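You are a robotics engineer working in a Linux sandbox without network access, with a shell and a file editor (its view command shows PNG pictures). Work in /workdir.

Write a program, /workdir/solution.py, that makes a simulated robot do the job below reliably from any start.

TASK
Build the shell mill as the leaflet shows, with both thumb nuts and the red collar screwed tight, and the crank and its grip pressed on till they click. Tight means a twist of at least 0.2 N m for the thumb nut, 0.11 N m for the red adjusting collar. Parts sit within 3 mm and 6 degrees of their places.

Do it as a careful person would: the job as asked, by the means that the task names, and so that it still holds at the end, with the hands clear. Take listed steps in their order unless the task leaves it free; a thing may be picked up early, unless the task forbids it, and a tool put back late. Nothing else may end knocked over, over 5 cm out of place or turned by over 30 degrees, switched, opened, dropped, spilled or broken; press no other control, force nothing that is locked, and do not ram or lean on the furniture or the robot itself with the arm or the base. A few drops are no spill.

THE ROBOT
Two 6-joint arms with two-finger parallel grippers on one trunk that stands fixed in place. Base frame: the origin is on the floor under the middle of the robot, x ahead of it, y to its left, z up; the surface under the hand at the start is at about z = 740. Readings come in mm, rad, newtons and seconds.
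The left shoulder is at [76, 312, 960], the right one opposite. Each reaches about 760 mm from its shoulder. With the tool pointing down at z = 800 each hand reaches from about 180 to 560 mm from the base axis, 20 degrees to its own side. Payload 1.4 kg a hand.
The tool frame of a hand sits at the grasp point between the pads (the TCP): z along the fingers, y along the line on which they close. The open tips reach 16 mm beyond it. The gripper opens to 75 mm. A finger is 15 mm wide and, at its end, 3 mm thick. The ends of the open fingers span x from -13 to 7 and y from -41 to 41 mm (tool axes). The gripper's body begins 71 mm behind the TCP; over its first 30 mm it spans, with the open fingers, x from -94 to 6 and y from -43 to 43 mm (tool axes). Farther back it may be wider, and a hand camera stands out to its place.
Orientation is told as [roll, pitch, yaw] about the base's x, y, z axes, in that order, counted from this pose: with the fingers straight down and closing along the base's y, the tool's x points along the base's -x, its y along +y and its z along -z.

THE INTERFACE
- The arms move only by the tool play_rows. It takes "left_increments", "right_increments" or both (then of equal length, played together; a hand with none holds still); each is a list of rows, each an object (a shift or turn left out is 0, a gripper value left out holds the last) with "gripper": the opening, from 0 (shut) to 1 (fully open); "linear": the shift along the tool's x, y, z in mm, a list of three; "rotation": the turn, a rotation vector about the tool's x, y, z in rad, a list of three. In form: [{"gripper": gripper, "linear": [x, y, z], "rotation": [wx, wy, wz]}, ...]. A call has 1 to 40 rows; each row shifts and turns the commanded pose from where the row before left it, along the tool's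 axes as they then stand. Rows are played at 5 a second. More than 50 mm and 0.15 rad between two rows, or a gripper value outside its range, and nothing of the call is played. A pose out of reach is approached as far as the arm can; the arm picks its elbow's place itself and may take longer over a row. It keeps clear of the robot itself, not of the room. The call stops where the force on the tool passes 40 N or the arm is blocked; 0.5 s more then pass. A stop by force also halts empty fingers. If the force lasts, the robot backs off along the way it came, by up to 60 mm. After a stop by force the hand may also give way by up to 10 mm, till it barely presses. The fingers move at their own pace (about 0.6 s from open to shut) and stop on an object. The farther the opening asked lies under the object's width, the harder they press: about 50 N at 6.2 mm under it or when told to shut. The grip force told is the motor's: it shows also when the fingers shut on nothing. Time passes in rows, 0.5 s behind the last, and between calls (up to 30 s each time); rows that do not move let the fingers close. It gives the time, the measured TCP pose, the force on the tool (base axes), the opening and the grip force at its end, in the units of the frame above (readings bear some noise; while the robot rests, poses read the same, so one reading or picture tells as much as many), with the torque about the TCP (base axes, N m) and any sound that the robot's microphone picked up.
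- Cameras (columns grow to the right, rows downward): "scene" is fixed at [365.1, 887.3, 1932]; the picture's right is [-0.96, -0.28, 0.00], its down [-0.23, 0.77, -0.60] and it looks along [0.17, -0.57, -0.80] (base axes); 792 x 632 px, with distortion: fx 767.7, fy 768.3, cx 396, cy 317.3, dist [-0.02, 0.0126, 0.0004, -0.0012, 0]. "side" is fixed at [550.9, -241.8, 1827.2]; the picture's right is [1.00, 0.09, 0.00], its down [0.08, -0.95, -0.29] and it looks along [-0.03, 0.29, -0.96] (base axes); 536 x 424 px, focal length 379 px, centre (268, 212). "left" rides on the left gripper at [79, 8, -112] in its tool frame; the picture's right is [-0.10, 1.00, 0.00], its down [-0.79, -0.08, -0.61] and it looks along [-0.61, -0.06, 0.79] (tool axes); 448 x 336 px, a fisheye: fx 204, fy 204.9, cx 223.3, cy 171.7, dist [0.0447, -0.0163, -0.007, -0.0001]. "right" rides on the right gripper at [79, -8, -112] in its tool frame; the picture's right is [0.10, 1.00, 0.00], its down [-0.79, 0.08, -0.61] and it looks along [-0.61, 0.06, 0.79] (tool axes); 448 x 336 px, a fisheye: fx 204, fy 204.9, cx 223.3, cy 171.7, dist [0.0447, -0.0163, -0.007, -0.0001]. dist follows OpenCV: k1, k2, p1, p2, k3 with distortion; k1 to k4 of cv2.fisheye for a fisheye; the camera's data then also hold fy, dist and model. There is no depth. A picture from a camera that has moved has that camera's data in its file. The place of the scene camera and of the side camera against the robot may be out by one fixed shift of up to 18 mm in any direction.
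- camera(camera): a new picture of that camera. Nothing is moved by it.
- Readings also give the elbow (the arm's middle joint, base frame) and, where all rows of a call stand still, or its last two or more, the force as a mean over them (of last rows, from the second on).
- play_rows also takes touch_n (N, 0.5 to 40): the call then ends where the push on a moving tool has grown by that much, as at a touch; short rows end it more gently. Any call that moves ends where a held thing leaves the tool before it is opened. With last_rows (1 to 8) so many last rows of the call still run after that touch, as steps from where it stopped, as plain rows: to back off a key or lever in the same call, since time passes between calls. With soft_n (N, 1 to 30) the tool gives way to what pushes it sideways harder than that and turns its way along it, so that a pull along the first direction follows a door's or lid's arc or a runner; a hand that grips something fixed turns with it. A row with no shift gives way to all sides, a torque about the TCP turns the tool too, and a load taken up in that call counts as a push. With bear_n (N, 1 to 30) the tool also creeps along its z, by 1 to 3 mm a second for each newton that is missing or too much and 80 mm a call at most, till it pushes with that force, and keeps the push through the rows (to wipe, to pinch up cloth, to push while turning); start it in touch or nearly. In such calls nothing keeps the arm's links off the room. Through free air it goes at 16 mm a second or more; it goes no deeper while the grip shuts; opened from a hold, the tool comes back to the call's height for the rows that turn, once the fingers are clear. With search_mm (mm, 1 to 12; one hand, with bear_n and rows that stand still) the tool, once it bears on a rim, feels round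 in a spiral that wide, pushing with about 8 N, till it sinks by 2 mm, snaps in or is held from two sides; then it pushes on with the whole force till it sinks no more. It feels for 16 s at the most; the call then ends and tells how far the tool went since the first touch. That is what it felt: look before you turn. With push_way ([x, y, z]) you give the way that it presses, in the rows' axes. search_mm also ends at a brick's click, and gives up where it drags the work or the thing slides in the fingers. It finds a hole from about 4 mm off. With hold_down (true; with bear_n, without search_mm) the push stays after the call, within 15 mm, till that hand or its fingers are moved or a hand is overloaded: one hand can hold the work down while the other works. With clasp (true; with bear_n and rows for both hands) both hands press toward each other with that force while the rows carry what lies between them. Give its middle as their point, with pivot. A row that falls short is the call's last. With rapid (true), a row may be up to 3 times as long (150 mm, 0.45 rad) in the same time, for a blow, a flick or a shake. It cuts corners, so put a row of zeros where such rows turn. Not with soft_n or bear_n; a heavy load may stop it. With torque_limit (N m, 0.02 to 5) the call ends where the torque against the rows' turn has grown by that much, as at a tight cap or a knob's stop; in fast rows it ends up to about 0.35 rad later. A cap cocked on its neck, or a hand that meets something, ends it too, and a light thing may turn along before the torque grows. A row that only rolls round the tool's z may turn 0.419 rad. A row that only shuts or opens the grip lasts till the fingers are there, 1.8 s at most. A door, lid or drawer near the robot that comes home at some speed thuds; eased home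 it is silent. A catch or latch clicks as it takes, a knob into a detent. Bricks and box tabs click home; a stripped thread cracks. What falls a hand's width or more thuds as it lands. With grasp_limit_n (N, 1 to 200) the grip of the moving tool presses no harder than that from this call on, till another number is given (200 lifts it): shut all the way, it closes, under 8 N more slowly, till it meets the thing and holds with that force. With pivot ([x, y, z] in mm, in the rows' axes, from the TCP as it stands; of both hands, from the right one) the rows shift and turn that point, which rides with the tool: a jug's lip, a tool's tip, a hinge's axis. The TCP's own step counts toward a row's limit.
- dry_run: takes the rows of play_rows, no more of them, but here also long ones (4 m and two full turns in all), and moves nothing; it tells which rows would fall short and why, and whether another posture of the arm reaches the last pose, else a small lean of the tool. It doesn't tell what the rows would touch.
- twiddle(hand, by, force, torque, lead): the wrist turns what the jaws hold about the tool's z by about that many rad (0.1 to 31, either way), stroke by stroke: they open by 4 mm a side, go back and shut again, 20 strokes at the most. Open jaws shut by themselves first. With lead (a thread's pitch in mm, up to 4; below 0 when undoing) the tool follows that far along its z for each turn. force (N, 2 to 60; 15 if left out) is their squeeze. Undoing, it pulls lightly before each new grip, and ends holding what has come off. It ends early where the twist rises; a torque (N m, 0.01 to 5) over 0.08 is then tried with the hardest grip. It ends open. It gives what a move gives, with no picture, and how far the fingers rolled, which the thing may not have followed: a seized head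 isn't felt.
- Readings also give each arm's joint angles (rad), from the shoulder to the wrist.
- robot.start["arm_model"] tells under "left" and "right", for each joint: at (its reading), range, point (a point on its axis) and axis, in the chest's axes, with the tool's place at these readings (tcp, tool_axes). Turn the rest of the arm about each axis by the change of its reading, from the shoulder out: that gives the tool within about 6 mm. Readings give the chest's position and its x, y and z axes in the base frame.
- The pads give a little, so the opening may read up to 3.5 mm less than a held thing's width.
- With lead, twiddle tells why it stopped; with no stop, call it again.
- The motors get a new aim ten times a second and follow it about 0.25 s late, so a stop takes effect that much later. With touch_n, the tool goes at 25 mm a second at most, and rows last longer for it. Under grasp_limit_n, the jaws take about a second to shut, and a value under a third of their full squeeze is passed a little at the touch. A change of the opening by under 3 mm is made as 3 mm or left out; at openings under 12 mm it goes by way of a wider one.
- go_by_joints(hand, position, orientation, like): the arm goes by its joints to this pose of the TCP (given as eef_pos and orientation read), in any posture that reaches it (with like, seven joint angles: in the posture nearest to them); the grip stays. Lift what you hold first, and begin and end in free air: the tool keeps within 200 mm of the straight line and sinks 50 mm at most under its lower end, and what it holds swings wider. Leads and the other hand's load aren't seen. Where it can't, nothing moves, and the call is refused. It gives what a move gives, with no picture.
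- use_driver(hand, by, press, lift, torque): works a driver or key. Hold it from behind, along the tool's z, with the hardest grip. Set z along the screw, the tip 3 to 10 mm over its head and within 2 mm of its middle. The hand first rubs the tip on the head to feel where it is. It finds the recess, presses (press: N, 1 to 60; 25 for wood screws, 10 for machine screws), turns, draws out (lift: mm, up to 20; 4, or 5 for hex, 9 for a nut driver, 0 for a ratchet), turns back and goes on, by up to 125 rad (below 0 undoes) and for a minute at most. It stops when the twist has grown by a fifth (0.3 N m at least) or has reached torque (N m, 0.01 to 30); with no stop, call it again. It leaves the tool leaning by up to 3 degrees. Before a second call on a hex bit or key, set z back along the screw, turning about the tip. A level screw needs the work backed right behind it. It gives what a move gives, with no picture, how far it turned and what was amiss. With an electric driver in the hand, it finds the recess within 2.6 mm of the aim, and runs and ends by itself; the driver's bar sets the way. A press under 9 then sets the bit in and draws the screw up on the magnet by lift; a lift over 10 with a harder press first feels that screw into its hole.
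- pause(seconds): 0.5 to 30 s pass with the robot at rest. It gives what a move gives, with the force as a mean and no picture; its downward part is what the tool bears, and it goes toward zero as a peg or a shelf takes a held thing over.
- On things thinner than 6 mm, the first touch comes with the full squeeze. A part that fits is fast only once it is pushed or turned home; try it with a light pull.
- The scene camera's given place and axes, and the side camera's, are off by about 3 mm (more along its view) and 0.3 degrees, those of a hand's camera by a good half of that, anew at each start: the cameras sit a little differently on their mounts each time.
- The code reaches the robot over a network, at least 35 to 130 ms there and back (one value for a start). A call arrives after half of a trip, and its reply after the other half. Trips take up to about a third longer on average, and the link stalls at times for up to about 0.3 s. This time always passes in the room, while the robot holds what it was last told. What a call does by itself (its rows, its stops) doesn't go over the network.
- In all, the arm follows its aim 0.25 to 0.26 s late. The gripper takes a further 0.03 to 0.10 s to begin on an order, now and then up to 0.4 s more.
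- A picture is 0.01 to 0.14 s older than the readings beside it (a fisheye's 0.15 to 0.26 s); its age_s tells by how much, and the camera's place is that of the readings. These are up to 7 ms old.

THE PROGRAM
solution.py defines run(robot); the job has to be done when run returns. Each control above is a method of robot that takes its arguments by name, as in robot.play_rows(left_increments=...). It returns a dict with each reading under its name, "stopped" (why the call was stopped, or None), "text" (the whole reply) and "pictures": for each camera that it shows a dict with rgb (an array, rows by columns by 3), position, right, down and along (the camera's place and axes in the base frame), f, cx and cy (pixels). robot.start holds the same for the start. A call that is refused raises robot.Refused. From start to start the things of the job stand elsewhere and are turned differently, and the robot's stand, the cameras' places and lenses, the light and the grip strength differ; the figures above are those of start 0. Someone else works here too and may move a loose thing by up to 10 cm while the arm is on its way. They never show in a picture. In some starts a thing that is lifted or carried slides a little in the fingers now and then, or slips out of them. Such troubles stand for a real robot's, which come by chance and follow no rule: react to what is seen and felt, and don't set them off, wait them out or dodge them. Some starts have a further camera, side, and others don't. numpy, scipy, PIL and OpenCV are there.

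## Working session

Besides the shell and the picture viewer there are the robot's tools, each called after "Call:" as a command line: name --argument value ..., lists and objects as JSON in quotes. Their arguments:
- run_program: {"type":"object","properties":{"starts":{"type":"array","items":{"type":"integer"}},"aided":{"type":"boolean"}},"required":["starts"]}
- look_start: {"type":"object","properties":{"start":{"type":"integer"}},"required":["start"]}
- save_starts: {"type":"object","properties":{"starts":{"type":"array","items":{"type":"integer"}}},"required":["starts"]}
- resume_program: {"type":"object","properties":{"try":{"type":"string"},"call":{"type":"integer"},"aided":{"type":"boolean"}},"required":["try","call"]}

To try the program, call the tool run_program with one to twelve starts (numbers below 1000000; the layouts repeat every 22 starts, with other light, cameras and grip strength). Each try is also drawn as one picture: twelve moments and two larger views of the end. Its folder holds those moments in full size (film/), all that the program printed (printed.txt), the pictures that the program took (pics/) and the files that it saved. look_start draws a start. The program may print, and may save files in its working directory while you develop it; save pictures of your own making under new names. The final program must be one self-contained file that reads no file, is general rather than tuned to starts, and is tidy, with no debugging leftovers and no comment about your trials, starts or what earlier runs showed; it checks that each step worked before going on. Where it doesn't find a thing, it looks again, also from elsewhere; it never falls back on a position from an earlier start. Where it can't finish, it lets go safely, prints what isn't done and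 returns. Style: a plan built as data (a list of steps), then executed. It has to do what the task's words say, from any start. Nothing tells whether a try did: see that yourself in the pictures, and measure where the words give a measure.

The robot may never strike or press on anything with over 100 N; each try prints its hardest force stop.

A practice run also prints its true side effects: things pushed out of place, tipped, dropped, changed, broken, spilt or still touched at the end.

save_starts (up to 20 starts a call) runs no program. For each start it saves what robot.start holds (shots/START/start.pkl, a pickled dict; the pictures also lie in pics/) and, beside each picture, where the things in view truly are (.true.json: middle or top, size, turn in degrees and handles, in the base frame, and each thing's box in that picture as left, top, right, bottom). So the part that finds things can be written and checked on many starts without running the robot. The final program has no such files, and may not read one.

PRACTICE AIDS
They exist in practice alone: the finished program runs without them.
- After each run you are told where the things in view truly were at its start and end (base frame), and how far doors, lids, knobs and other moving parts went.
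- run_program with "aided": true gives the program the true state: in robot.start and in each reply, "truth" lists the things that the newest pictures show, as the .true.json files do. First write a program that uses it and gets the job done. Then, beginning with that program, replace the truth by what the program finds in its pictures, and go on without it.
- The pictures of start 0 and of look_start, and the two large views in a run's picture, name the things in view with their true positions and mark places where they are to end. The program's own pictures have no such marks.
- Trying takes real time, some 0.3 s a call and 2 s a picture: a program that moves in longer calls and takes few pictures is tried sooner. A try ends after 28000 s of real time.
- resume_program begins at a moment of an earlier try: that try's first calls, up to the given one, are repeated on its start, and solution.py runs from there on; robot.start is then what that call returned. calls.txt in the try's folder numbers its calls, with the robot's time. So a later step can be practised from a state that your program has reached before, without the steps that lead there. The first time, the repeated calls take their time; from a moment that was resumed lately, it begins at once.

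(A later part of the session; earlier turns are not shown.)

```bash
cd /workdir && cat src/fit.py
```

```text
# ---------------------------------------------------------------- fitting parts to the mill

STAGE, HARDEST_PUSH, SHADOW = 15.0, 34.0, 145.0
WRIST_FRICTION = 0.21
HEADINGS = np.arange(120, -121, -5) * DEGREE


@dataclass
class Gate:
    """A narrow place on a part's way: where its origin is then, in the frame of a guide, and how far off it may be."""
    guide: str
    point: tuple
    leeway: float = 1.1


@dataclass
class Step:
    """A step of the leaflet: the skill that does it, the part, and its seat in the mill's frame.

    slack is how far short of its seat the part may be let go, travel how far it is pushed or screwed after it is
    set on, lead its thread's pitch, and twist what makes it tight (N m)."""
    skill: str
    part: str
    seat: tuple
    gates: tuple
    slack: float = 0.0
    travel: float = 0.0
    lead: float = 0.0
    twist: float = 0.0


def sits(place, seat, travel):
    """Tells whether a pose is that of a seat, or lies up to travel above it."""
    off = inverse(seat) @ place
    return norm(off[:3, 3] - UP * np.clip(off[2, 3], 0, travel)) < 3 and lean_of(off) < (8 if travel else 5)


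class Fitter(Bench):
    """Fits parts to the mill with one hand while the other hand's camera watches from the side."""

    def seat_of(self, step):
        return self.mill.pose @ pose(position=step.seat)

    def gate_pose(self, gate, seat):
        return pose(seat[:3, :3], apply(self.named(gate.guide).pose, gate.point))

    def post_watcher(self, arm, places, rise=0.45):
        """Brings the other hand's camera to where it shows the held part in all these poses, from the side."""
        body, watcher = arm.held, self.other(arm)
        self.shut_jaws(watcher)
        ahead = unit((body.middle - arm.camera[:3, 3]) * [1, 1, 0])
        points = apply(places, [*body.shape.skin[::1 + len(body.shape.skin) // 10], *circle(1, 1)]).reshape(-1, 3)
        space = Space(self, watcher, other_joints=[arm.joints, *arm.joints_at(places @ inverse(body.local))])
        self.travel(watcher, space.viewpoints(points, lambda offsets: norm(offsets) / 90 + 3 * (
            unit(offsets * [1, 1, 0]) @ ahead) ** 2 + 4.5 * rise * abs(unit(offsets)[:, 2] - rise))[:6])

    def observe(self, arm, guide=None):
        """Finds the held part with both cameras, and a guide that can lean or swing."""
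        views = [self.look(name) for name in self.arms]
        self.check_mill(views)
        if arm.held:
            self.track(arm, views)
        if guide in self.parts:
            body = self.parts[guide]
            if guide == "spindle":
                body.put(self.mill.pose @ pose(position=SPINDLE_SEAT), tilt=1.5, level=0.4, height=0.3)
            body.doubt(level=0.3, yaw=4.0)
            support = self.lock(views, [body])[body]
            print(f"  guide {support:.2f}", apply(inverse(self.mill.pose) @ body.pose, (0, 0, 146 * (guide == "spindle"))))  #DEV
        return views

    def advance(self, arm, place, back, pace):
        """Moves the held part to a pose in short stages, till it is there or sticks; gives by how much it misses."""
        body = arm.held
        length = (body.pose - place)[:3, 3] @ back
        for left in np.linspace(length, 0, 2 + int(abs(length) / STAGE))[1:]:
            self.steer(arm, shifted(place, back * left), pace=pace, free=False)
            if (body.pose - place)[:3, 3] @ back > left + 4:
                break
        return (body.pose - place)[:3, 3]

    def ease_in(self, arm, place, back, pace, forces):
        """Advances the held part; where it sticks, pushes it on and toward its line. Tells if it got there."""
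        body = arm.held
        for force in (*forces, None):
            miss = self.advance(arm, place, back, pace)
            print("  sink", miss, turn_vector(body.pose @ inverse(place)) / DEGREE)  #DEV
            if miss @ back < 3.5 or force is None:
                return miss @ back < 3.5
            aside = miss - back * (miss @ back)
            arm.exert(shifted(place, back * (miss @ back - 2)) @ inverse(body.local), [0.4, 0.8, 1, 1, 0.6, 0.3],
                      force=-force * (back + 0.4 * aside / max(norm(aside), 1.5)))
            print("  bore", (body.pose - place)[:3, 3])  #DEV

    def shake_free(self, arm, back):
        """Eases the grip for a moment, so that a part that binds can line itself up with its guide."""
        arm.set_gap(0.0, grasp_limit_n=3 + 25 * arm.load)
        arm.exert(arm.tool, [1, 1, 0], force=-back)
        print("  eased", arm.gap, arm.reply[arm.name + "_finger_force"])  #DEV
        arm.set_gap(0.0, grasp_limit_n=FULL_SQUEEZE)

    def pass_gate(self, arm, gate, seat, back):
        """Lines the held part up before a gate, always coming from farther back, and moves it through."""
        body = arm.held
        for leeway in gate.leeway + np.linspace(0, 1.2, 8):
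            if (body.pose - self.gate_pose(gate, seat))[:3, 3] @ back < 10:
                self.steer(arm, shifted(self.gate_pose(gate, seat), back * 16), free=False)
            self.steer(arm, shifted(self.gate_pose(gate, seat), back * 5), pace=3.0)
            self.observe(arm, gate.guide)
            place = self.gate_pose(gate, seat)
            miss = (body.pose - place)[:3, 3]
            print("  gate miss", miss, turn_vector(body.pose @ inverse(seat)) / DEGREE)  #DEV
            beyond = shifted(place, -back * min(8.0, (place - seat)[:3, 3] @ back))
            if norm(np.cross(miss, back)) < leeway and self.ease_in(arm, beyond, back, 2.0, [2.5] * (gate.guide != "spindle")):
                return
        raise Setback(f"the {body.name} doesn't go on")

    def insert(self, arm, gates, place, way, short=0.0):
        """Takes the held part along a way and through its gates to a pose, or till it is a little short of that."""
        body, back, entry, first = arm.held, unit(way), shifted(place, way), self.gate_pose(gates[0], place)
        self.carry(arm, shifted(entry, UP * 25 * (1 - back[2])))
        self.post_watcher(arm, np.array([shifted(first, 8 * back), first, shifted(place, back * short)]))
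        self.observe(arm, gates[0].guide)
        try:
            for gate in gates:
                self.pass_gate(arm, gate, place, back)
            if not self.named(gates[0].guide).fitted:
                place = shifted(place, (self.gate_pose(gates[0], place) - first)[:3, 3])
            if not self.ease_in(arm, shifted(place, back * short), back, 5.0, (2.5, 2.5)):
                self.shake_free(arm, back)
                self.ease_in(arm, shifted(place, back * short), back, 5.0, (2.5, 4.0))
            print("  lowered", (inverse(self.mill.pose) @ body.pose)[:3, 3], "short", short)  #DEV
            if (body.pose - place)[:3, 3] @ back > short + 6:
                raise Setback(f"the {body.name} sticks short of its place")
        except Setback:
            if arm.held:
                self.advance(arm, entry, -back, 6.0)
            raise

    def bring(self, step, goal, keep_clear=()):
        """Fetches a step's part and takes it through the gates to a stop; gives the move that did it."""
        move = self.fetch(self.parts[step.part], [goal], keep_clear)
        self.insert(move.arm, step.gates, move.place, goal.way, move.short)
        return move

    def way_down(self, step):
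        """The stop where a step's part comes to rest, with a way that begins above all that stands under it."""
        rest = shifted(self.seat_of(step), UP * step.travel)
        height = max((self.gate_pose(step.gates[0], rest) - rest)[2, 3] + 20, self.headroom(self.parts[step.part], rest))
        return Stop(rest, UP * height, step.slack)

    def check_seat(self, body, seat, views, travel=0.0):
        """Makes sure that the views show a part on its seat, or up to travel above it; then it counts as fitted."""
        body.score = self.lock(views, [body])[body]
        print("  seated", (inverse(self.mill.pose) @ body.pose)[:3, 3], turn_vector(inverse(seat) @ body.pose) / DEGREE, round(body.score, 2))  #DEV
        if body.score < SUPPORTED or not sits(body.pose, seat, travel):
            body.put(None)
            raise Setback(f"the {body.name} doesn't sit in its place")
        body.hand_to(self.mill)

    def leave(self, arm, rest, travel=0.0):
        """Lets go of a part and checks that it comes to rest as it should, up to travel above its seat."""
        body = arm.held
        try:
            self.let_go(arm, 5 * UP - 25 * arm.tool[:3, 2])
        finally:
            body.put(None)
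        views = self.observe(arm)
        body.put(rest, level=1.0, height=1.5 + travel / 5, yaw=4.0, tilt=1.5)
        self.check_seat(body, shifted(rest, -UP * travel), views, travel)
        self.park(self.other(arm))

    @contextmanager
    def holding(self, body, move, seat):
        """Holds a part that the mill bears, and whatever happens leaves it there."""
        self.take(body, move)
        move.arm.lag.take_load(0.0)
        try:
            yield
        finally:
            if move.arm.held:
                self.leave(move.arm, seat)

    def find_on_mill(self, step):
        """Looks for a part on its seat and on its way there; it stays unknown if it isn't seen."""
        body, seat = self.parts[step.part], self.seat_of(step)
        way = (self.gate_pose(step.gates[0], seat) - seat)[:3, 3]
        places = shifted(seat, np.outer(np.arange(0, norm(way) + 4, 3), unit(way)))
        points, views = apply(places, [body.pivot])[:, 0], []
        for arm in self.arms.values():
            self.shut_jaws(arm)
            views += [self.view(arm, points, lambda offsets: norm(offsets) / 90 + 4 * abs(unit(offsets)[:, 2] - rise))
                      for rise in (0.7, 0.3)]
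        self.check_mill(views)
        fits = [refine(views, body.shape, place, self.things, spreads(tilt=4, yaw=6, level=2, height=2)) for place in places]
        print("  on mill", np.array([support for _, support in fits]))  #DEV
        place, body.score = max(fits, key=lambda fit: fit[1])
        if body.score > 0.33:
            body.put(place, level=1.0, height=1.0, yaw=3.0, tilt=2.0)
            if sits(place, seat, step.travel) and step.skill != "gather":
                body.hand_to(self.mill)
            print("  found", (inverse(self.mill.pose) @ place)[:3, 3], turn_vector(inverse(seat) @ place) / DEGREE, body.fitted)  #DEV

    def recover(self, step):
        """After a setback: frees the hands, and looks on the mill for a part that was last seen there."""
        self.unsettle()
        self.free_hands()
        body, middle = self.parts[step.part], self.mill.middle
        self.check_mill([self.view(self.nearer_arm(middle), [middle], lambda offsets: norm(offsets - [-200, 0, 200]) / 50)])
        if not body.known and body.last_seen is not None and norm((body.last_seen - self.seat_of(step)[:3, 3])[:2]) < 60:
            self.find_on_mill(step)

    def perform(self, step):
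        getattr(self, step.skill)(step)
        if step.travel:
            self.unsettle()

    def lower(self, step):
        """Brings a part down to where it rests."""
        if not self.parts[step.part].fitted:
            move = self.bring(step, self.way_down(step))
            self.leave(move.arm, move.place, step.travel)

    def stow(self, arm):
        """Stands the held spindle or brush back in its holder."""
        body, spot = arm.held, HOLDERS[arm.held.name]
        places = self.sockets.pose @ pose(position=spot) @ body.kind.likenesses
        joints = arm.joints_at(places @ inverse(body.local))
        costs = strain(arm, joints) + strain(arm, arm.joints_at(shifted(places, UP * 40) @ inverse(body.local)))
        tried = np.isfinite(costs)
        self.park(self.other(arm))
        costs[tried] += abs(joints[tried, 4] - 1.57) - Space(self, arm, [body]).room(joints[tried], arm.gap + SPARE_GAP) / 4
        self.insert(arm, [Gate("sockets", spot + UP * 18, 1.5)], places[costs.argmin()], UP * 40)
        self.leave(arm, places[costs.argmin()])
        body.hand_to(None)

    def set_aside(self, arm):
        if arm.held.name in HOLDERS and lean_of(arm.held.pose) < 30 and self.setbacks < 5:
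            self.stow(arm)
        else:
            super().set_aside(arm)

    def lanes(self, body):
        """Stops for the spindle in the bore of a part, whose ways tow the part along the table to where it is easy to take."""
        router, skin = Router(self, body), apply(body.pose, body.shape.skin)
        hook = pose(position=apply(body.pose, UP * max(body.shape.skin[:, 2].max() - 13, 3)))
        lanes, radius = [], norm(body.shape.skin[:, :2]).max()
        for x, y in itertools.product(BOARD[1, 0] + radius + np.array([10, 35]), (-240, -200, -160, 160, 200, 240)):
            way = (apply(self.plank.pose, [x, y, 0]) - hook[:3, 3]) * [1, 1, 0]
            swept = (skin + np.linspace(0.1, 1, 20)[:, None, None] * way).reshape(-1, 3)
            if router.spaces[0].tree.query(swept)[0].min() > 6 and self.open_air(swept + 12 * UP).min() > 0:
                lanes.append(Stop(hook, way, cost=router.hardship(shifted(body.pose, way)) + norm(way) / 100))
        return lanes

    def tow(self, body, lanes):
        """Puts the spindle's tip in the bore of a part and draws the part out from behind the mill."""
        move = self.fetch(self.parts["spindle"], lanes)
        arm, entry = move.arm, shifted(move.place, UP * 30)
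        self.carry(arm, entry)
        self.post_watcher(arm, np.array([entry, shifted(entry, -UP * 15)]), rise=0.9)
        self.observe(arm, body.name)
        gate, depth = Gate(body.name, UP * (body.shape.skin[:, 2].max() + 1), 1.2), (move.place - body.pose)[2, 3]
        self.insert(arm, [gate], pose(entry[:3, :3], apply(body.pose, UP * depth)), UP * 30)
        self.park(self.other(arm))
        goal = shifted(arm.held.pose, move.stop.way)
        body.put(shifted(body.pose, move.stop.way), level=3.0, yaw=20.0, tilt=0.3, height=0.3)
        self.steer(arm, goal, pace=6.0, free=False)
        print("  towed", (arm.held.pose - goal)[:3, 3])  #DEV
        self.steer(arm, shifted(arm.held.pose, UP * 30), pace=4.0)
        self.track(arm, [self.look(arm.name)])
        self.stow(arm)

    def is_hidden(self, body):
        x, y, _ = apply(inverse(self.plank.pose), body.middle)
        return x > BOARD[1, 0] and abs(y) < SHADOW

    def gather(self, step):
        """Brings the parts that lie behind the mill within reach while it is still bare."""
        for body in filter(self.is_hidden, self.things):
            self.confirm(body)
            hard = Router(self, body).hardship(body.pose) > 1.5
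            bored = body.shape.distance(np.outer(np.arange(7.7, 40, 4), UP)).min() > 4 and lean_of(body.pose) < 8
            lanes = self.lanes(body) if hard and bored else []
            print("  gather", body.name, hard, [(lane.way[:2].round(), round(lane.cost, 1)) for lane in lanes])  #DEV
            if lanes:
                self.tow(body, lanes)
                self.confirm(body)
            else:
                self.move_to_free_spot(body)
            if self.is_hidden(body):
                raise Setback(f"the {body.name} still lies behind the mill")

    def swing_of(self, body):
        """How far the crank or its grip is swung round the spindle from where it belongs."""
        x, y, _ = apply(inverse(self.mill.pose) @ body.pose, 2 * body.pivot)
        return math.atan2(x, -y)

    def true_up(self, arm):
        """Swings the held crank or grip round the spindle to where it belongs."""
        self.post_watcher(arm, arm.held.pose[None])
        goal = arm.tool
        for _ in range(5):
            self.observe(arm)
            swing = self.swing_of(arm.held)
            print("  swing", round(swing / DEGREE, 1), (inverse(self.mill.pose) @ arm.held.pose)[:3, 3])  #DEV
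            if abs(swing) < 0.015:
                break
            goal = turned(goal, -UP * np.clip(swing, -0.15, 0.15), self.mill.pose[:3, 3])
            arm.glide(goal, pace=3.0, free=False)

    def push_home(self, arm):
        """Pushes the held part down in ever harder pulses till it clicks."""
        body, might, arm.clicks = arm.held, min(HARDEST_PUSH, arm.might(arm.joints)), 0
        for force in (*np.minimum((14, 24, 28, 31, 34, 34), might), might + 4, might + 8):
            if arm.held and not body.clicked:
                ramp = np.linspace(1 / force, 1, 2 + int(force / (7 if force <= might else 15)))
                with suppress(Setback):
                    arm.exert(arm.tool, [*ramp, *ramp[::-1], 0], force=-force * UP)
                body.clicked = arm.clicks > 0
                print("  press", force, body.clicked, arm.held and (inverse(self.mill.pose) @ body.pose)[:3, 3])  #DEV

    def press(self, step):
        """Sets a part on its pin, takes it in the firmest hold and pushes it home."""
        self.lower(step)
        body, seat = self.parts[step.part], self.seat_of(step)
        stop = Stop(body.pose, UP * 30, push=HARDEST_PUSH)
        move = Router(self, body).first_move(stop, [stop], list)
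        with self.holding(body, move, seat):
            self.push_home(move.arm)
            if not (body.clicked and move.arm.held):
                raise Setback(f"the {body.name} doesn't click home")
            self.true_up(move.arm)
        if abs(self.swing_of(body)) > 0.033:
            raise Setback(f"the {body.name} has swung aside")

    def slide(self, step):
        """Sets the drawer into its opening, then takes it by the knob and slides it home."""
        body, seat, back = self.parts[step.part], self.seat_of(step), -self.mill.pose[:3, 0]
        rest, gate = shifted(seat, back * step.travel), self.gate_pose(step.gates[0], seat)
        goal = Stop(shifted(rest, UP * (gate - rest)[2, 3]), back * ((gate - rest)[:3, 3] @ back + 16), slack=1.0)
        if not body.known or norm(np.cross((body.pose - seat)[:3, 3], back)) > 5:
            swept = self.clear_way(body, shifted(goal.place, np.outer([0, 0.5, 1], goal.way)))
            arm = self.bring(step, goal, [swept]).arm
            self.steer(arm, shifted(rest, -UP), pace=2.0, free=False)
            self.let_go(arm, UP * 35)
            body.put(rest, level=2.0, yaw=2.0, tilt=0.3, height=0.3)
            self.park(self.other(arm))
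        self.confirm(body)
        move = Router(self, body).first_move(Stop(body.pose, UP * 35), [Stop(seat, back * step.travel)], list)
        with self.holding(body, move, seat):
            self.ease_in(move.arm, shifted(seat, -8 * back), back, 5.0, [4.0])
            self.steer(move.arm, shifted(body.pose, -back), free=False)

    def screw(self, step):
        """Sets a part on its thread and runs it down; if the step names a twist, also tightens it."""
        self.lower(step)
        body, turner = self.parts[step.part], Turner(self, step)
        turner.run_down()
        self.let_go(turner.arm, 5 * UP - 25 * turner.arm.tool[:3, 2])
        self.unsettle()
        body.doubt(height=2.0, tilt=1.0, level=0.5)
        views = [self.look(turner.arm.name)]
        self.check_seat(body, self.seat_of(step), views)


class Turner:
    """Screws a part down an upright thread, stroke by stroke, with the arm that can swing farthest round it."""

    def __init__(self, world, step):
        self.world, self.step, self.body = world, step, world.parts[step.part]
        self.bite = Bite(self.body.kind.bites[0].point + 2.2 * UP, self.body.kind.bites[0].width)
        strokes = [stroke for arm in world.arms.values() for stroke in self.strokes(arm)]
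        if not strokes:
            raise Setback(f"no hand can turn the {step.part}")
        self.arm, self.pitch, self.first, self.last = max(strokes, key=lambda stroke: stroke[2] - stroke[3] - stroke[1])
        self.heading = (self.first + self.last) / 2
        print("  stroke", self.arm.name, self.pitch / DEGREE, self.first / DEGREE, self.last / DEGREE)  #DEV

    def strokes(self, arm):
        """The swings that an arm has reach and room for: the arm, the hand's pitch, its first and last heading."""
        space = Space(self.world, arm, [self.body], [self.world.other(arm).home])
        for pitch in np.radians([35, 40, 45, 50, 55]):
            tools = self.seat @ self.bite.tools(HEADINGS, np.full_like(HEADINGS, pitch))
            fits = np.max([strain(arm, arm.joints_at(shifted(tools, UP * height))) for height in (0, 10)], 0) < 1
            if fits.any():
                fits[fits] = space.room(arm.joints_at(tools[fits]), self.bite.width + SPARE_GAP) > 3
            for first, end in np.flatnonzero(np.diff(fits, prepend=False, append=False)).reshape(-1, 2):
                yield arm, pitch, HEADINGS[first] - 0.1, HEADINGS[end - 1] + 0.1

    @property
    def seat(self):
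        return self.world.seat_of(self.step)

    @property
    def height(self):
        return (self.body.pose - self.seat)[2, 3]

    @property
    def twist(self):
        return self.arm.reply[self.arm.name + "_wrist_torque"][2]

    def swing(self, heading, hump=0.0, **options):
        shares = np.sin(np.linspace(0, math.pi / 2, 3 + int(abs(heading - self.heading) / 0.2))[1:]) ** 2
        headings, self.heading = self.heading + (heading - self.heading) * shares, heading
        tools = self.body.pose @ self.bite.tools(headings, np.full_like(headings, self.pitch))
        self.arm.follow(self.arm.joints_at(shifted(tools, np.outer(shares < 1, UP * hump))), rapid=True, **options)

    def reach_round(self, heading):
        """Opens the jaws and swings them round the part to a new heading."""
        self.arm.set_gap(self.bite.width + SPARE_GAP)
        self.swing(heading, hump=4.0)
        if norm((self.arm.tool - self.body.pose @ self.bite.tools(heading, self.pitch))[:3, 3]) > 6:
            raise Setback(f"the hand is caught on its way round the {self.body.name}")

    def turns_freely(self, pieces):
        """Makes a stroke in a light grip; ends it where the part resists or slips between the jaws."""
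        self.arm.set_gap(0.0, grasp_limit_n=10)
        for index, heading in enumerate(np.linspace(self.heading, self.last, pieces + 1)[1:]):
            gap = self.arm.gap
            try:
                self.swing(heading, free=False)
            except Setback:
                x, y, _ = (inverse(self.body.pose) @ self.arm.tool)[:3, 1]
                self.heading = math.atan2(-x, y)
                return False
            print("   piece", self.twist, self.arm.gap, (self.arm.tool - self.body.pose @ self.bite.tools(heading, self.pitch))[:3, 3])  #DEV
            if self.twist > 0.2 or (index and abs(self.arm.gap - gap) > 0.45):
                return False
        return True

    def tighten(self, wish):
        """Makes a stroke in a firm grip, twisting ever harder till the part withstands a twist; gives the twists felt."""
        arm, felt = self.arm, [0.0]
        self.reach_round(0.7 * self.first + 0.3 * self.last)
        arm.set_gap(0.0, grasp_limit_n=FULL_SQUEEZE)
        start, effort, angle = arm.tool, 1.8 * wish, 0.0
        while min(felt[-2:]) < wish and len(felt) < 20 and self.heading + angle > self.last - 0.12:
            arm.exert(turned(start, UP * angle, self.seat[:3, 3]), [1, 1], twist=-UP * effort)
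            before, angle = angle, turn_vector(arm.tool @ inverse(start))[2]
            felt.append(self.twist)
            print("   tighten", round(effort, 2), self.twist, round(angle / DEGREE, 1), arm.gap, arm.reply[arm.name + "_wrist_force"])  #DEV
            if abs(angle - before) < 0.035:
                effort = np.clip(effort + 1.2 * (wish + 0.06 - self.twist), effort, 4 * wish)
        self.heading += angle
        arm.exert(turned(start, UP * angle, self.seat[:3, 3]), [0])
        return felt

    def run_down(self):
        """Turns the part till it is tight, or with no twist asked till it is at the height of its seat."""
        arm, body, step, snug = self.arm, self.body, self.step, False
        sink, wish = step.lead * (self.first - self.last) / (2 * math.pi), step.twist + WRIST_FRICTION
        body.put(shifted(self.seat, UP * self.height), level=0.3, height=0.5)
        self.world.reach_for(arm, body, self.bite.tools(self.heading, self.pitch), self.bite.width)
        for count in range(8 + int(1.5 * self.height / sink)):
            if not snug:
                self.reach_round(self.first)
                near = self.height < 2.2
                if near or count % 3 == 0:
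                    body.doubt(height=0.6)
                    self.world.lock([self.world.look(arm.name)], [body])
                    print("  height", count, round(self.height, 2), (arm.tool - body.pose @ self.bite.tools(self.heading, self.pitch))[:3, 3], arm.reply["t"])  #DEV
                if not step.twist and self.height < 0.9:
                    return
                if self.turns_freely(3 if near and step.twist else 1) or not near:
                    body.local = shifted(body.local, -UP * sink)
                    continue
            felt = self.tighten(wish) if step.twist else [wish]
            if min(felt[-2:]) >= wish:
                return
            snug = np.median(felt[-5:]) > WRIST_FRICTION
        raise Setback(f"the {body.name} doesn't come tight")
```

```bash
cd /workdir && cat src/job.py
```

```text
# ---------------------------------------------------------------- looking and handling

SURVEY = ((-165, 75), (-165, 230), (-165, 400), (20, 400), (20, 230), (105, 20))
SURE_FIND = 0.45


def lean_of(place):
    return math.acos(np.clip(place[2, 2], -1, 1)) / DEGREE


def tipping_of(kind, place):
    """By how many degrees a part tips over at least when it is let go in a pose."""
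    return min(abs(lean_of(rest) - lean_of(place)) for rest in kind.rests)


class Bench(World):
    """Moves the arms about the bench, finds the parts, picks them up and puts them down."""

    def travel(self, arm, goals):
        """Goes by a clear way to the first of the goals (joint angles) that has one."""
        for margin, goal in itertools.product((18, 10, 5, 2), goals):
            pace = min(4 + 2 * margin, 25 if arm.held else 40)
            path = Space(self, arm).path(goal, pace, margin) if np.isfinite(goal).all() else None
            if path is not None:
                arm.arrive(path)
                return
        raise Setback(f"the {arm.name} arm finds no clear way")

    def park(self, arm):
        if abs(arm.joints - arm.home).max() > 0.15:
            self.travel(arm, [arm.home])

    def shut_jaws(self, arm):
        """Shuts the empty jaws, which then hide less from the camera; first leaves whatever is between them."""
        if arm.gap > 5:
            if Space(self, arm).room(np.tile(arm.joints, (6, 1)), np.linspace(0, arm.gap, 6)).min() < 8:
                self.park(arm)
            arm.set_gap(0.0)

    def view(self, arm, points, cost, subject=None):
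        """Looks at points from the best place that the arm's camera can get to."""
        self.park(self.other(arm))
        self.travel(arm, Space(self, arm).viewpoints(np.array(points), cost, subject)[:6])
        return self.look(arm.name, skip=[subject])

    def nearer_arm(self, point):
        return min(self.arms.values(), key=lambda arm: norm(point - SHOULDER[arm.name]))

    def get_bearings(self):
        """Finds the mill, and learns from a few looks at it how each arm differs from its readings."""
        fixed = [name for name in self.cameras if name not in self.arms]
        for name in (*fixed, *self.arms):
            fit, place = self.find_mill(self.snap(name))
            if fit > 0.5:
                break
        else:
            raise Setback("the mill's base isn't to be seen")
        for body in (self.mill, self.plank, self.sockets):
            body.put(place)
        for name, spot in HOLDERS.items():
            self.parts[name].put(place @ pose(position=spot), tilt=1.0, level=0.5, height=0.1)
        for arm in self.arms.values():
            arm.arrive(Space(self, arm).line(arm.joints, arm.home, 40.0))
        for name in fixed:
            self.look(name)
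        for arm in self.arms.values():
            back = unit((SHOULDER[arm.name] - self.mill.middle) * [1, 1, 0])
            for swing, reach, rise in ((0.0, 250, 250), (-0.4, 170, 190), (0.35, 230, 120)):
                wish = yawed(swing * SIDE[arm.name]) @ back * reach + UP * rise
                view = self.view(arm, [self.mill.middle], lambda offsets: norm(offsets - wish) / 50, self.plank)
                self.lock([view], arm.fingers)
            arm.set_gap(0.0)

    def overview(self, arm, point, swing=0.0):
        """A view of a point on the bench, taken from high enough to pass over anything that lies there."""
        wish = yawed(swing) @ unit((SHOULDER[arm.name] - point) * [1, 1, 0]) * 110 + UP * 250
        x, y, _ = apply(inverse(self.mill.pose), point)
        if x > PLATE[1, 0] and abs(y) < PLATE[1, 1]:
            wish = yawed(swing / 2) @ [-30, SIDE[arm.name] * 200, 230]
        return self.view(arm, [point], lambda offsets: norm(offsets - wish) / 50 + 10 * (offsets[:, 2] < 205))

    def survey(self):
        return [self.overview(arm, apply(self.plank.pose, [x, SIDE[arm.name] * y, 0]))
                for arm in reversed(self.arms.values()) for x, y in SURVEY]

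    def close_ups(self, body, count):
        """Near views of a part from directions that differ well."""
        arm, views = self.nearer_arm(body.middle), []
        points = apply(body.pose, body.shape.skin[::1 + len(body.shape.skin) // 20])
        self.shut_jaws(arm)

        def cost(offsets):
            alike = sum(np.exp(4 * (unit(offsets) @ unit(view.pose[:3, 3] - body.middle) - 1)) for view in views)
            return abs(norm(offsets) - 100 - 1.5 * body.shape.radius) / 50 + 3 * alike - unit(offsets)[:, 2]

        for _ in range(count):
            views.append(self.view(arm, points, cost, body))
        return views

    def find_parts(self, bodies, views):
        """Finds parts in views, and looks closer at those that are unclear or don't stand upright."""
        studied = {}
        for _ in range(4):
            for body in bodies:
                body.put(None)
            Finder(self, views).find(bodies)
            print("found", *(f"{b.name}:{b.score:.2f}" + (f"(t{lean_of(b.pose):.0f})" if b.known and lean_of(b.pose) > 2 else "") for b in bodies))  #DEV
            bodies = [body for body in bodies if not body.known or body.score < SURE_FIND or lean_of(body.pose) > 8]
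            fresh = [body for body in bodies if body.known and norm(body.middle - studied.get(body, np.inf)) > 25]
            if not fresh:
                break
            for body in sorted(fresh, key=lambda body: -body.middle[1]):
                studied[body] = body.middle
                views = views + self.close_ups(body, 3)

    def take_stock(self):
        views = self.survey()
        self.leaflet = Finder(self, views).leaflet()
        self.find_parts([body for body in self.parts.values() if not body.known], views)

    def prepare(self):
        self.get_bearings()
        self.take_stock()

    def unsettle(self):
        """Allows for a small slide of the mill on its board."""
        self.mill.doubt(level=0.8, yaw=0.4)

    def check_mill(self, views):
        """Makes sure that the views show the mill where it is believed to be; if not, finds it anew."""
        if max(view.supports.get(self.mill, 0.0) for view in views) < SUPPORTED:
            before = self.mill.pose
            for spread in (8.0, 25.0, 45.0):
                self.mill.put(before, level=spread, yaw=spread / 3)
                if self.lock(views, [self.mill])[self.mill] > 0.38:
                    raise Setback("the mill has been moved")
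            self.mill.put(before, level=1.0, yaw=0.5)

    def seek(self, body):
        """Finds a part that isn't where it was believed to be: first near there, then all over the bench."""
        body.put(None)
        views = []
        if body.last_seen is not None:
            point = np.append(body.last_seen[:2], self.plank.pose[2, 3])
            views = [self.overview(self.nearer_arm(point), point, swing) for swing in (-0.8, 0.8)]
            self.find_parts([body], views)
        if not body.known or body.score < SURE_FIND:
            body.put(None)
            self.find_parts([body], views + self.survey())
        if not body.known:
            raise Setback(f"the {body.name} isn't to be seen")

    def confirm(self, body):
        """Makes sure by a near view where a loose part lies."""
        for least in (0.3, 0.18):
            if not body.known:
                self.seek(body)
            views = self.close_ups(body, 1)
            body.doubt(level=1.0, yaw=2.0, tilt=1.5 * (body.name in HOLDERS))
            body.score = self.lock(views, [body])[body]
            print("  confirm", body.name, round(body.score, 2))  #DEV
            if body.score > least:
                return
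            body.put(None)
        raise Setback(f"the {body.name} isn't where it seemed to be")

    def free_spots(self, body, keep_clear=()):
        """The roomiest spots of the board for a part, and a tree of all that is in the way on it."""
        radius, spots = body.shape.radius, []
        others = np.vstack([apply(thing.pose, thing.shape.skin) for thing in self.things if thing is not body] + list(keep_clear))
        grid = apply(self.plank.pose, lattice(BOARD[0] + radius + 4, BOARD[1] - radius - 4, 10).reshape(-1, 3))
        tree = KDTree(others[:, :2])
        merit = np.minimum(tree.query(grid[:, :2])[0] - radius, 70) - 0.02 * norm(grid - body.middle)
        while len(spots) < 12 and merit.max() > -30:
            spots.append(grid[merit.argmax()])
            merit[norm(grid - spots[-1]) < 70] = -np.inf
        return spots, tree

    def halts(self, body, rests, keep_clear=()):
        """Stops on free spots of the board."""
        (spots, tree), shape, stops = self.free_spots(body, keep_clear), body.shape, []
        for spot, rest in itertools.product(spots, rests):
            repeats = body.kind.repeats if abs(rest[2, 2]) > 0.99 else 1
            for yaw in np.radians(np.arange(0, 360 / repeats, 30) if repeats else [0]):
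                place = pose(yawed(yaw) @ rest, spot) @ pose(position=-shape.middle)
                skin = apply(place, shape.skin)
                if tree.query(skin[::3, :2])[0].min() > 10:
                    cost = lean_of(place) / 180 + tipping_of(body.kind, place) / 5
                    stops.append(Stop(shifted(place, UP * (spot[2] - skin[:, 2].min())), UP * 30, cost=cost))
        return stops

    def reach_for(self, arm, body, grasp, width):
        """Brings the open jaws round a part from above."""
        self.park(self.other(arm))
        arm.set_gap(width + SPARE_GAP)
        tips = apply(body.pose @ grasp, FINGER_RIM)[:, 2].min()
        over = min(apply(body.pose, body.shape.skin)[:, 2].max() - tips, 90) + 12
        self.travel(arm, [arm.joints_at(shifted(body.pose @ grasp, UP * over))])
        for height, pace in ((8, 8.0), (0, 3.0)):
            support = self.lock([self.look(arm.name, skip=[body])], [body])[body]
            print(f"  hover {support:.2f}")  #DEV
            if height and support < 0.35 * min(body.score, 0.6):
                raise Setback(f"the {body.name} has been moved")
            arm.glide(shifted(body.pose @ grasp, UP * height), pace)
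        for _ in range(2):
            miss = (inverse(body.pose @ grasp) @ arm.tool)[:3, 3]
            print("  grasp miss", arm.tool[:3, :3] @ miss)  #DEV
            if norm(miss[::2]) < 1.5:
                break
            arm.glide(body.pose @ grasp, pace=3.0)

    def grip(self, arm, body, grasp, bite):
        """Shuts the jaws, which centre the part and turn it square to themselves."""
        arm.set_gap(0.0, grasp_limit_n=FULL_SQUEEZE)
        print("  gap", arm.gap, bite.width, arm.reply[arm.name + "_finger_force"])  #DEV
        if not -min(4.5, 0.7 * bite.width) < arm.gap - bite.width < 2:
            raise Setback(f"the jaws didn't close on the {body.name} as planned")
        body.hand_to(arm)
        arm.hold(body)
        flat = len(bite.headings) < 3
        self.belief.loosen(body.slot, np.array([0.05, 0.012, 0.05 * flat + 0.01, 0.4, 3.0, 0.4]))
        point, across = apply(body.local, bite.point), (body.local @ grasp)[:3, 1]
        link = np.hstack([spin(np.eye(3), apply(body.local, body.pivot), point), slide(np.eye(3))])
        axes = np.eye(3)[::2] if flat else unit(np.cross(body.local[:3, 2], [0, 1, 0]))[None]
        self.belief.measure(self.belief.widen(body.slot, np.vstack([link[4], axes @ link[:3]])),
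                            [-point[1], *axes @ np.cross(across, [0, 1, 0])], [0.3] + [0.01] * len(axes))

    def take(self, body, move):
        self.reach_for(move.arm, body, move.grasp, move.bite.width)
        self.grip(move.arm, body, move.grasp, move.bite)

    def track(self, arm, views):
        """Finds how the held part sits in the jaws, also if it has slid."""
        body = arm.held
        for shift, angle in ((0.5, 0.015), (5.0, 0.17)):
            before = body.local
            self.belief.loosen(body.slot, np.array([angle / 5, angle, angle / 5, shift, shift / 10, shift]))
            support = self.lock(views, [body])[body]
            slid = norm(apply(body.local, body.pivot) - apply(before, body.pivot))
            swing = norm(turn_vector(inverse(before) @ body.local))
            print(f"  track {support:.2f} slid {slid:.1f} {swing / DEGREE:.1f}" + " WIDE" * (shift > 1))  #DEV
            if support > SUPPORTED and slid < 1.5 and swing < 0.03:
                break

    def steer(self, arm, place, **options):
        arm.glide(place @ inverse(arm.held.local), **options)

    def carry(self, arm, place):
        self.travel(arm, [arm.joints_at(place @ inverse(arm.held.local))])

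    def let_go(self, arm, way):
        """Opens the jaws and draws the hand away."""
        if arm.held:
            arm.held.hand_to(None)
            arm.hold(None)
        goal = shifted(arm.tool, way)
        arm.set_gap(arm.gap + SPARE_GAP)
        arm.glide(goal)

    def put_down(self, arm, place):
        body = arm.held
        self.carry(arm, shifted(place, UP * 25))
        self.track(arm, [self.look(arm.name)])
        self.steer(arm, shifted(place, UP * 6))
        self.steer(arm, shifted(place, -UP), pace=2.0, free=False)
        self.let_go(arm, UP * 35)
        body.put(place, level=2.5, yaw=5.0, tilt=0.3 + lean_of(place) / 30, height=0.3)
        if tipping_of(body.kind, place) > 4:
            body.put(None)
        self.look(arm.name)

    def set_aside(self, arm):
        """Puts the held part down on a free spot, as nearly upright as the hold allows."""
        body, space = arm.held, Space(self, arm, [arm.held])
        spots, tree = self.free_spots(body)
        headings, pitches = (grid.ravel() * DEGREE for grid in np.meshgrid(range(-90, 91, 15), range(-30, 90, 2)))
        places = pose(attitude(headings, pitches) @ body.local[:3, :3]) @ pose(position=-body.pivot)
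        skin = body.shape.skin[ConvexHull(body.shape.skin).vertices]
        places = shifted(places, -UP * apply(places, skin)[..., 2].min(1, keepdims=True))
        places = shifted(places, np.array(spots)[:, None]).reshape(-1, 4, 4)
        joints = [arm.joints_at(shifted(places, UP * height) @ inverse(body.local)) for height in (0, 35)]
        costs = strain(arm, joints[0]) + strain(arm, joints[1]) + 10 * np.arccos(np.clip(places[:, 2, 2], -1, 1))
        tried = np.argsort(costs)[:np.isfinite(costs).sum()]
        for index in tried[space.link_room(joints[0][tried], np.full(len(tried), arm.gap)) > 5][:400]:
            lift = max(0.0, 2 - space.floor_room(arm.frames(joints[0][[index]])[2], arm.gap)[0])
            if (lift < 8 and tree.query(apply(places[index], skin)[:, :2])[0].min() > 10
                    and space.room(joints[0][[index]], arm.gap + SPARE_GAP, floor_worth=np.nan)[0] > 5):
                return self.put_down(arm, shifted(places[index], UP * lift))
        raise Setback(f"there is no place to put the {body.name} down")

    def headroom(self, body, place):
        """How far a part has to rise from a pose to be clear of all that stands under it or reaches through it."""
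        others = np.vstack([apply(thing.pose, thing.shape.skin) for thing in self.things if thing is not body])
        own = apply(place, [body.pivot, *body.shape.skin])
        under = KDTree(own[:, :2]).query(others[:, :2], distance_upper_bound=8)[0] < 8
        return others[under, 2].max(initial=0.0) + 14 - own[:, 2].min()

    def next_move(self, body, start, goals, keep_clear):
        """The first move toward the goals; failing that, one that tips the part over toward upright."""
        router, lean = Router(self, body), lean_of(body.pose)
        rests = [rest for rest in body.kind.rests if lean_of(rest) < lean + 15]
        try:
            return router.first_move(start, goals, lambda: self.halts(body, rests, keep_clear))
        except Setback:
            tipped = [turn([0, -angle * DEGREE, 0]) @ rest for rest in rests for angle in (40, 55, 70, 85)
                      if lean_of(rest) > max(angle, lean - 15)]
            if not tipped:
                raise
            return router.first_move(start, self.halts(body, tipped, keep_clear), lambda: self.halts(body, rests, keep_clear))

    def fetch(self, body, goals, keep_clear=()):
        """Takes a part in a hold that suits one of the goals, putting it down on the way if need be."""
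        for _ in range(6):
            self.confirm(body)
            start = Stop(body.pose, UP * max(32.0, self.headroom(body, body.pose)))
            move = self.next_move(body, start, goals, keep_clear)
            self.take(body, move)
            move.arm.glide(shifted(move.arm.tool, start.way))
            self.track(move.arm, [self.look(move.arm.name)])
            if move.stop in goals:
                return move
            self.put_down(move.arm, move.place)
        raise Setback(f"the {body.name} can't be turned the right way")

    def move_to_free_spot(self, body, keep_clear=()):
        move = self.fetch(body, self.halts(body, body.kind.rests[:1], keep_clear), keep_clear)
        self.put_down(move.arm, move.place)

    def clear_way(self, body, places):
        """Moves the other loose parts out of the room that a part takes up in these poses."""
        swept = apply(places, body.shape.skin).reshape(-1, 3)
        for part in self.parts.values():
            if part is not body and part.known and KDTree(swept).query(apply(part.pose, part.shape.skin))[0].min() < 12:
                self.move_to_free_spot(part, [swept])
        return swept

    def free_hands(self):
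        """Puts down what is still held and parks the arms."""
        for arm in sorted(self.arms.values(), key=lambda arm: (bool(arm.held), arm.gap)):
            if arm.held:
                self.track(arm, [self.look(arm.name)])
                self.set_aside(arm)
            elif arm.gap > 2:
                arm.set_gap(arm.gap + SPARE_GAP / 2)
            self.park(arm)
```

```bash
cd /workdir && cat src/arm.py && grep -n "#DEV" src/{kin,geo,parts,cam,belief,arm,sight,find,plan}.py; cat dev.py | head -80
```

```text
# ---------------------------------------------------------------- driving an arm

FULL_GAP, FULL_SQUEEZE = 75.0, 200
PADS = (0.0, 0.0, 9.0)
TREMOR, LONGEST_LEAD = 0.45, 235.0
STIFFNESS = np.array([80.0, 80.0, 80.0, 10.0, 10.0, 10.0])
# How far a joint stays behind its aim: expected values and spreads (rad, rad per N m, kg).
LAGS = {
    "friction": ([0.003, 0.005, 0.005, 0.008, 0.008, 0.006], [0.0015, 0.003, 0.003, 0.004, 0.004, 0.003]),
    "loaded friction": ([0, 0.0013, 0.0013, 0.005, 0.005, 0], [0, 0.0004, 0.0004, 0.002, 0.002, 0]),
    "droop": ([0] * 6, [0.001, 0.002, 0.002, 0.004, 0.003, 0.003]),
    "loaded droop": ([0] * 6, 0.04 / STIFFNESS),
    "load": ([0], [0]),
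}


class Setback(Exception):
    """A step went otherwise than planned."""


def read_pose(reply, hand):
    return pose(Rotation.from_euler("xyz", reply[hand + "_orientation"]).as_matrix() @ DOWN_POSE,
                reply[hand + "_eef_pos"])


class Lag:
    """Learns how far each soft joint stays behind its aim, and the anchor: the pose that the rows count from."""

    def __init__(self):
        self.values, doubt = (np.concatenate(column).astype(float) for column in zip(*LAGS.values()))
        self.belief = Belief()
        self.slot = self.belief.enrol(self, doubt)
        self.anchor = Body(self.belief, "anchor", None)

    def nudge(self, change):
        self.values += change

    @staticmethod
    def terms(hand, joints, ways):
        """What the values are multiplied by, for each row and joint."""
        torques = gravity_torques(hand, joints, 0.0)
        own = [factor[..., None] * np.eye(6) for factor in (ways, ways * abs(torques), np.ones_like(ways), torques)]
        return np.concatenate([*own, ((torques - gravity_torques(hand, joints, 1.0)) / STIFFNESS)[..., None]], -1)

    def learn(self, terms, levers, point, short, runs):
        """Takes in how far the joints fell short after their runs; levers tell how they move a point of the hand."""
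        shares = np.linalg.pinv(levers)
        link = self.belief.widen(self.slot, terms) - shares @ self.anchor.motion(point)
        tremor = TREMOR * shares[:, 3:]
        doubt = np.repeat([0.001, 0.002], 3) + 0.4 * norm(tremor) + 0.02 * (abs(runs) < 0.001 + 2 * norm(tremor))
        noise = tremor @ tremor.T + np.diag(doubt ** 2)
        self.belief.loosen(slice(12, 18), np.array(LAGS["droop"][1]) * 0.2 * math.sqrt(min(norm(runs), 1.0)))
        surprise = short @ np.linalg.solve(link @ self.belief.cov @ link.T + noise, short)
        weight = np.linalg.inv(noise) / max(1.0, surprise / 15)
        self.belief.fuse(link, weight, weight @ short)

    def take_load(self, mass):
        self.values[-1] = mass
        self.belief.loosen(slice(24, 25), np.array([0.3 * mass]), keep=0.0)


class Arm(ArmModel):
    """Moves the true hand by aiming each soft joint past its friction and its load."""

    def __init__(self, world, name):
        self.world, self.reply, reading = world, world.robot.start, read_pose(world.robot.start, name)
        self.lens = View(name, self.reply["pictures"][name])
        super().__init__(world.belief, name, reading, inverse(reading) @ self.lens.told)
        self.home = joints_for(name, pose(attitude(0.25 * SIDE[name], 0.35), (310, 430 * SIDE[name], 1020)))
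        self.fingers = [Body(world.belief, "finger", FINGER) for _ in range(2)]
        self.lag, self.clicks, self.holding_gap = Lag(), 0, 0.0
        self.count_from(self.reply, 0.1)
        self.note_gap()

    @property
    def aim(self):
        return self.lag.anchor.pose @ self.played

    def count_from(self, reply, doubt):
        """Takes note that the robot has set the aim to about where the hand is read."""
        self.lag.anchor.put(read_pose(reply, self.name), tilt=2 * doubt, yaw=2 * doubt, level=6 * doubt, height=6 * doubt)
        self.played = pose()

    def note_gap(self):
        self.gap = self.reply[self.name + "_finger_gap"]
        for finger, side in zip(self.fingers, (-1, 1)):
            finger.holder, finger.local = self, pose(np.diag([1, side, 1]), [0, side * self.gap / 2, 0])

    def hand_at(self, tool):
        """The shapes of the hand, each with its pose."""
        return [(finger.shape, tool @ finger.local) for finger in self.fingers] + [(PALM.shape, tool)]

    def rows_through(self, aims, rapid):
        rows = []
        for aim in aims:
            step = inverse(self.aim) @ aim
            size = max(norm(step[:3, 3]) / 49, norm(turn_vector(step)) / 0.148) / (3 if rapid else 1)
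            for goal in between(self.aim, aim, 1 + int(size)):
                step = inverse(self.aim) @ goal
                linear, rotation = step[:3, 3].round(1), turn_vector(step).round(4)
                self.played = self.played @ pose(turn(rotation), linear)
                rows.append({"linear": linear.tolist(), "rotation": rotation.tolist()})
        return rows

    def play(self, rows, path=(), **options):
        """Plays rows and takes in the readings; gives the reason if the rows were cut short."""
        for first in range(0, len(rows), 40):
            reply = self.reply = self.world.robot.play_rows(**{self.name + "_increments": rows[first:first + 40]}, **options)
            self.clicks += bool(re.search("heard.*(snap|click)", reply["text"]))
            halt = reply["stopped"] or next((line for line in reply["text"].splitlines() if "out of reach" in line), None)
            if halt:
                self.count_from(reply, 2.5)
                if reply["stopped"]:
                    self.world.other(self).count_from(reply, 0.3)
                break
        self.note_gap()
        self.moved(np.vstack([*(() if halt else path), self.motors_at(read_pose(reply, self.name))]))
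        return halt

    def check_hold(self):
        body, gap = self.held, self.holding_gap
        if body and self.gap < 0.7 * gap:
            body.put(None)
            self.hold(None)
            self.set_gap(gap + 5)
            raise Setback(f"the {body.name} has slipped out of the jaws")

    def motors_at(self, reading):
        coarse = np.delete(self.reply[self.name + "_joint angles"], 2)
        fine = joints_for(self.name, reading)
        return fine if np.all(abs(fine - coarse) < 0.2) else coarse

    def follow(self, joints, efforts=None, free=True, **options):
        """Goes through joint angles, one a row; free tells that nothing touches.

        efforts are the twist (N m) and the force (N) that the hand is to exert in each row."""
        if np.isnan(joints).any():
            raise Setback(f"the {self.name} hand can't reach that far")
        slack = self.slack_along(joints - self.joints + self.motors)
        motors = joints - self.bend(joints - self.error["offset"], slack)
        runs = [np.zeros(6)]
        for step in np.diff(np.vstack([self.motors, motors]), axis=0):
            runs.append(np.where(runs[-1] * step < 0, np.clip(runs[-1], -0.002, 0.002), runs[-1]) + step)
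        terms = Lag.terms(self.name, joints, np.clip(np.array(runs[1:]) / 0.002, -1, 1))
        points, axes, tool = self.frames(joints[-1])
        aims, levers = motors + terms @ self.lag.values, spin(axes, points, apply(tool, PADS))
        if efforts is not None:
            aims = np.clip(aims + efforts * np.repeat([1, 1e-3], 3) @ levers / STIFFNESS, JOINT_LOW, JOINT_HIGH)
        halt = self.play(self.rows_through(tool_for(self.name, aims), options.get("rapid")), motors[:-1], **options)
        self.check_hold()
        if halt:
            raise Setback(halt)
        if free and efforts is None:
            TRACE.append((self.name, self.held and self.held.name, terms[-1], aims[-1] - self.motors, motors[-1] - self.motors, runs[-1], 0, levers, len(joints), NC[0]))  #DEV
            self.lag.learn(terms[-1], levers, apply(tool, PADS), motors[-1] - self.motors, runs[-1])

    def arrive(self, joints, **options):
        """Goes through joint angles and slows down before the last."""
        before = joints[-2] if len(joints) > 1 else self.joints
        if abs(joints[-1] - before).max() > 0.025:
            joints = np.vstack([joints[:-1], before + np.outer([0.6, 0.9, 1.0], joints[-1] - before)])
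        self.follow(joints, **options)

    def glide(self, goal, pace=8.0, **options):
        """Moves the hand along a straight line, pace millimetres a row."""
        step = inverse(self.tool) @ goal
        count = 1 + int(max(norm(step[:3, 3]), 150 * norm(turn_vector(step))) / pace)
        self.arrive(self.joints_at(between(self.tool, goal, count)), **options)

    def exert(self, tool, shares, twist=(0.0, 0.0, 0.0), force=(0.0, 0.0, 0.0)):
        """Keeps to a pose and exerts in each row a share of a twist and a force."""
        self.follow(np.tile(self.joints_at(tool), (len(shares), 1)), np.outer(shares, [*twist, *force]), rapid=True)

    def might(self, joints):
        """How hard the hand can push down (N) before the arm counts as blocked or the wrist's aim meets its end."""
        points, axes, tool = self.frames(joints)
        levers = np.cross(tool[..., None, :3, 3] - points, axes)[..., 2]
        give = 1e-3 * levers / STIFFNESS
        spare = (JOINT_HIGH + self.error["offset"] - joints)[..., 3]
        return np.minimum(LONGEST_LEAD / dot(levers, give), spare / np.maximum(give[..., 3], 1e-6))

    def hold(self, body):
        self.held, self.holding_gap = body, self.gap
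        self.lag.take_load(self.load)

    def set_gap(self, gap, **options):
        self.play([{"gripper": float(np.clip(gap / FULL_GAP, 0, 1))}], **options)
src/arm.py:155:            TRACE.append((self.name, self.held and self.held.name, terms[-1], aims[-1] - self.motors, motors[-1] - self.motors, runs[-1], 0, levers, len(joints), NC[0]))  #DEV
src/plan.py:320:        print(f"  route {self.body.name} cost {cost:.1f} n {len(holds)} checked {len(self.shorts)}")  #DEV
import pickle,builtins,traceback
np.set_printoptions(precision=2,suppress=True,linewidth=200,legacy='1.25')
LOG=open('log.txt','w');NC=[0];PICS=[];NP=[0]
def print(*a,**k): builtins.print(f"[{NC[0]}]",*a,**k,file=LOG,flush=True)
def crop(v,c,half,n=300,pts=()):
    c=np.array(c);o=v.pose[:3,3];a=unit(c-o);r=unit(np.cross(a,UP)) if abs(a[2])<.97 else unit(np.cross(a,[1,0,0]));d=np.cross(a,r)
    g=np.linspace(-half,half,n);P=c+g[None,:,None]*r+g[:,None,None]*d
    uv=v.project(P).astype('f');im=cv2.remap(v.rgb,uv[...,0],uv[...,1],cv2.INTER_CUBIC)[...,::-1].copy()
    for P in pts:
        Q=(P-o)/((P-o)@a)[:,None]*np.linalg.norm(c-o)
        for u in (np.c_[Q@r,Q@d]/half+1)/2*(n-1):
            if abs(u).max()<5000: cv2.circle(im,tuple(int(x*8) for x in u),4,(255,255,0),-1,cv2.LINE_AA,3)
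    return im
class Rb:
    def __init__(s,r): s.r=r;s.start=r.start;s.Refused=r.Refused
    def __getattr__(s,n):
        def f(**k):
            o=getattr(s.r,n)(**k);NC[0]+=1
            if o.get('stopped'): print('STOPPED',o['stopped'])
            for l in o['text'].split('\n'):
                if n!='camera' and l and not l.startswith(('t:','left_','right_','chest ','left joints allow','right joints allow','stop')): print('TEXT',l)
            return o
        return f
FOCUS=[None];TRACE=[];REC=[]
_snap=World.snap
def flush(w):
    while PICS:
        v,n,mot=PICS.pop(0)
        if v.name in SIDE and np.allclose(mot,w.arms[v.name].motors): v.pose=w.cameras[v.name].camera
        REC.append(dict(call=n,name=v.name,pose=v.pose,things={b.name:b.pose for b in w.things},focus=FOCUS[0],tools={h:(a.tool,a.gap) for h,a in w.arms.items()}))
def snap(w,name):
    v=_snap(w,name);PICS.append((v,NC[0],w.arms[name].motors.copy() if name in SIDE else 0));return v
World.snap=snap
WW=[None];_play=Arm.play
def play(a,*x,**k): flush(WW[0]);return _play(a,*x,**k)
Arm.play=play
def hp(t): return f"h{math.atan2(-t[0,1],t[1,1])/DEGREE:.0f} p{math.atan2(-t[2,0],-t[2,2])/DEGREE:.0f}"
_fm=Router.first_move
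def fm(s,*a,**k):
    t=time.process_time();m=_fm(s,*a,**k);print('  move',m.arm.name,m.bite.point,'from',apply(inverse(s.world.mill.pose),s.body.middle).round(),hp(s.body.pose@m.grasp),'to',(inverse(s.world.mill.pose)@m.place)[:3,3].round(),hp(m.place@m.grasp),'short',m.short,'cpu %.1f'%(time.process_time()-t));return m
Router.first_move=fm
def checkpoint(w,tag):
    flush(w);nm=lambda b:b and b.name
    S=dict(call=NC[0],cov=w.belief.cov,world={k:v for k,v in vars(w).items() if k not in('robot','belief','arms','cameras','mill','plank','parts','sockets')},
      bodies=[{k:(nm(v) if k=='holder' else v) for k,v in vars(b).items() if k not in('belief','kind','shape')} for b in w.belief.members if isinstance(b,Body)],
      arms={h:{k:(nm(v) if k=='held' else (v.values,v.belief.cov,v.anchor.local) if k=='lag' else v) for k,v in vars(a).items() if k not in('robot','world','belief','lens','fingers','error','reply','bite')} for h,a in w.arms.items()},cams=list(w.cameras),pics=PIC0[0])
    pickle.dump(S,open(f'ck_{tag.replace(" ","_")}.pkl','wb'));print('CHECKPOINT',tag,'t',max(a.reply['t'] for a in w.arms.values()),'cpu %.0f'%time.process_time())
PIC0=[None]
def begin(robot,cls,names,ck=None):
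    rb=Rb(robot)
    if ck:
        S=pickle.load(open(ck,'rb'));rb.start={**robot.start,'pictures':S['pics']};NC[0]=S['call']
        if 'left_eef_pos' not in rb.start: rb.start={**rb.pause(seconds=.5),'pictures':S['pics']}
    PIC0[0]={k:{**p,'rgb':np.zeros(p['rgb'].shape[:2]+(0,),'u1')} for k,p in rb.start['pictures'].items()}
    w=WW[0]=cls(rb,names)
    if ck:
        w.belief.cov=S['cov'];vars(w).update(S['world'])
        for b,d in zip([b for b in w.belief.members if isinstance(b,Body)],S['bodies']): vars(b).update(d);b.holder=d['holder'] and {**w.arms,'base':w.mill}[d['holder']]
        if not w.sockets.known:
            w.belief.cov=block_diag(w.belief.cov,np.zeros((6,6)));w.sockets.put(w.mill.pose)
        for b in w.parts.values():
            if vars(b).pop('fitted',0) and not b.holder: b.hand_to(w.mill)
        for h,a in w.arms.items():
            d=dict(S['arms'][h]);a.values[:]=d.pop('values');L=d.pop('lag')
            if 'aim' in d: L=(L[0],block_diag(L[1],np.zeros((6,6))),d.pop('aim'))
            a.lag.values,a.lag.belief.cov,a.lag.anchor.local=L;vars(a).update(d);a.held=d['held'] and w.parts[d['held']];a.refresh()
    return w
def finish():
    flush(WW[0]);pickle.dump(REC,open('rec.pkl','wb'));pickle.dump(TRACE,open('trace.pkl','wb'))
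```

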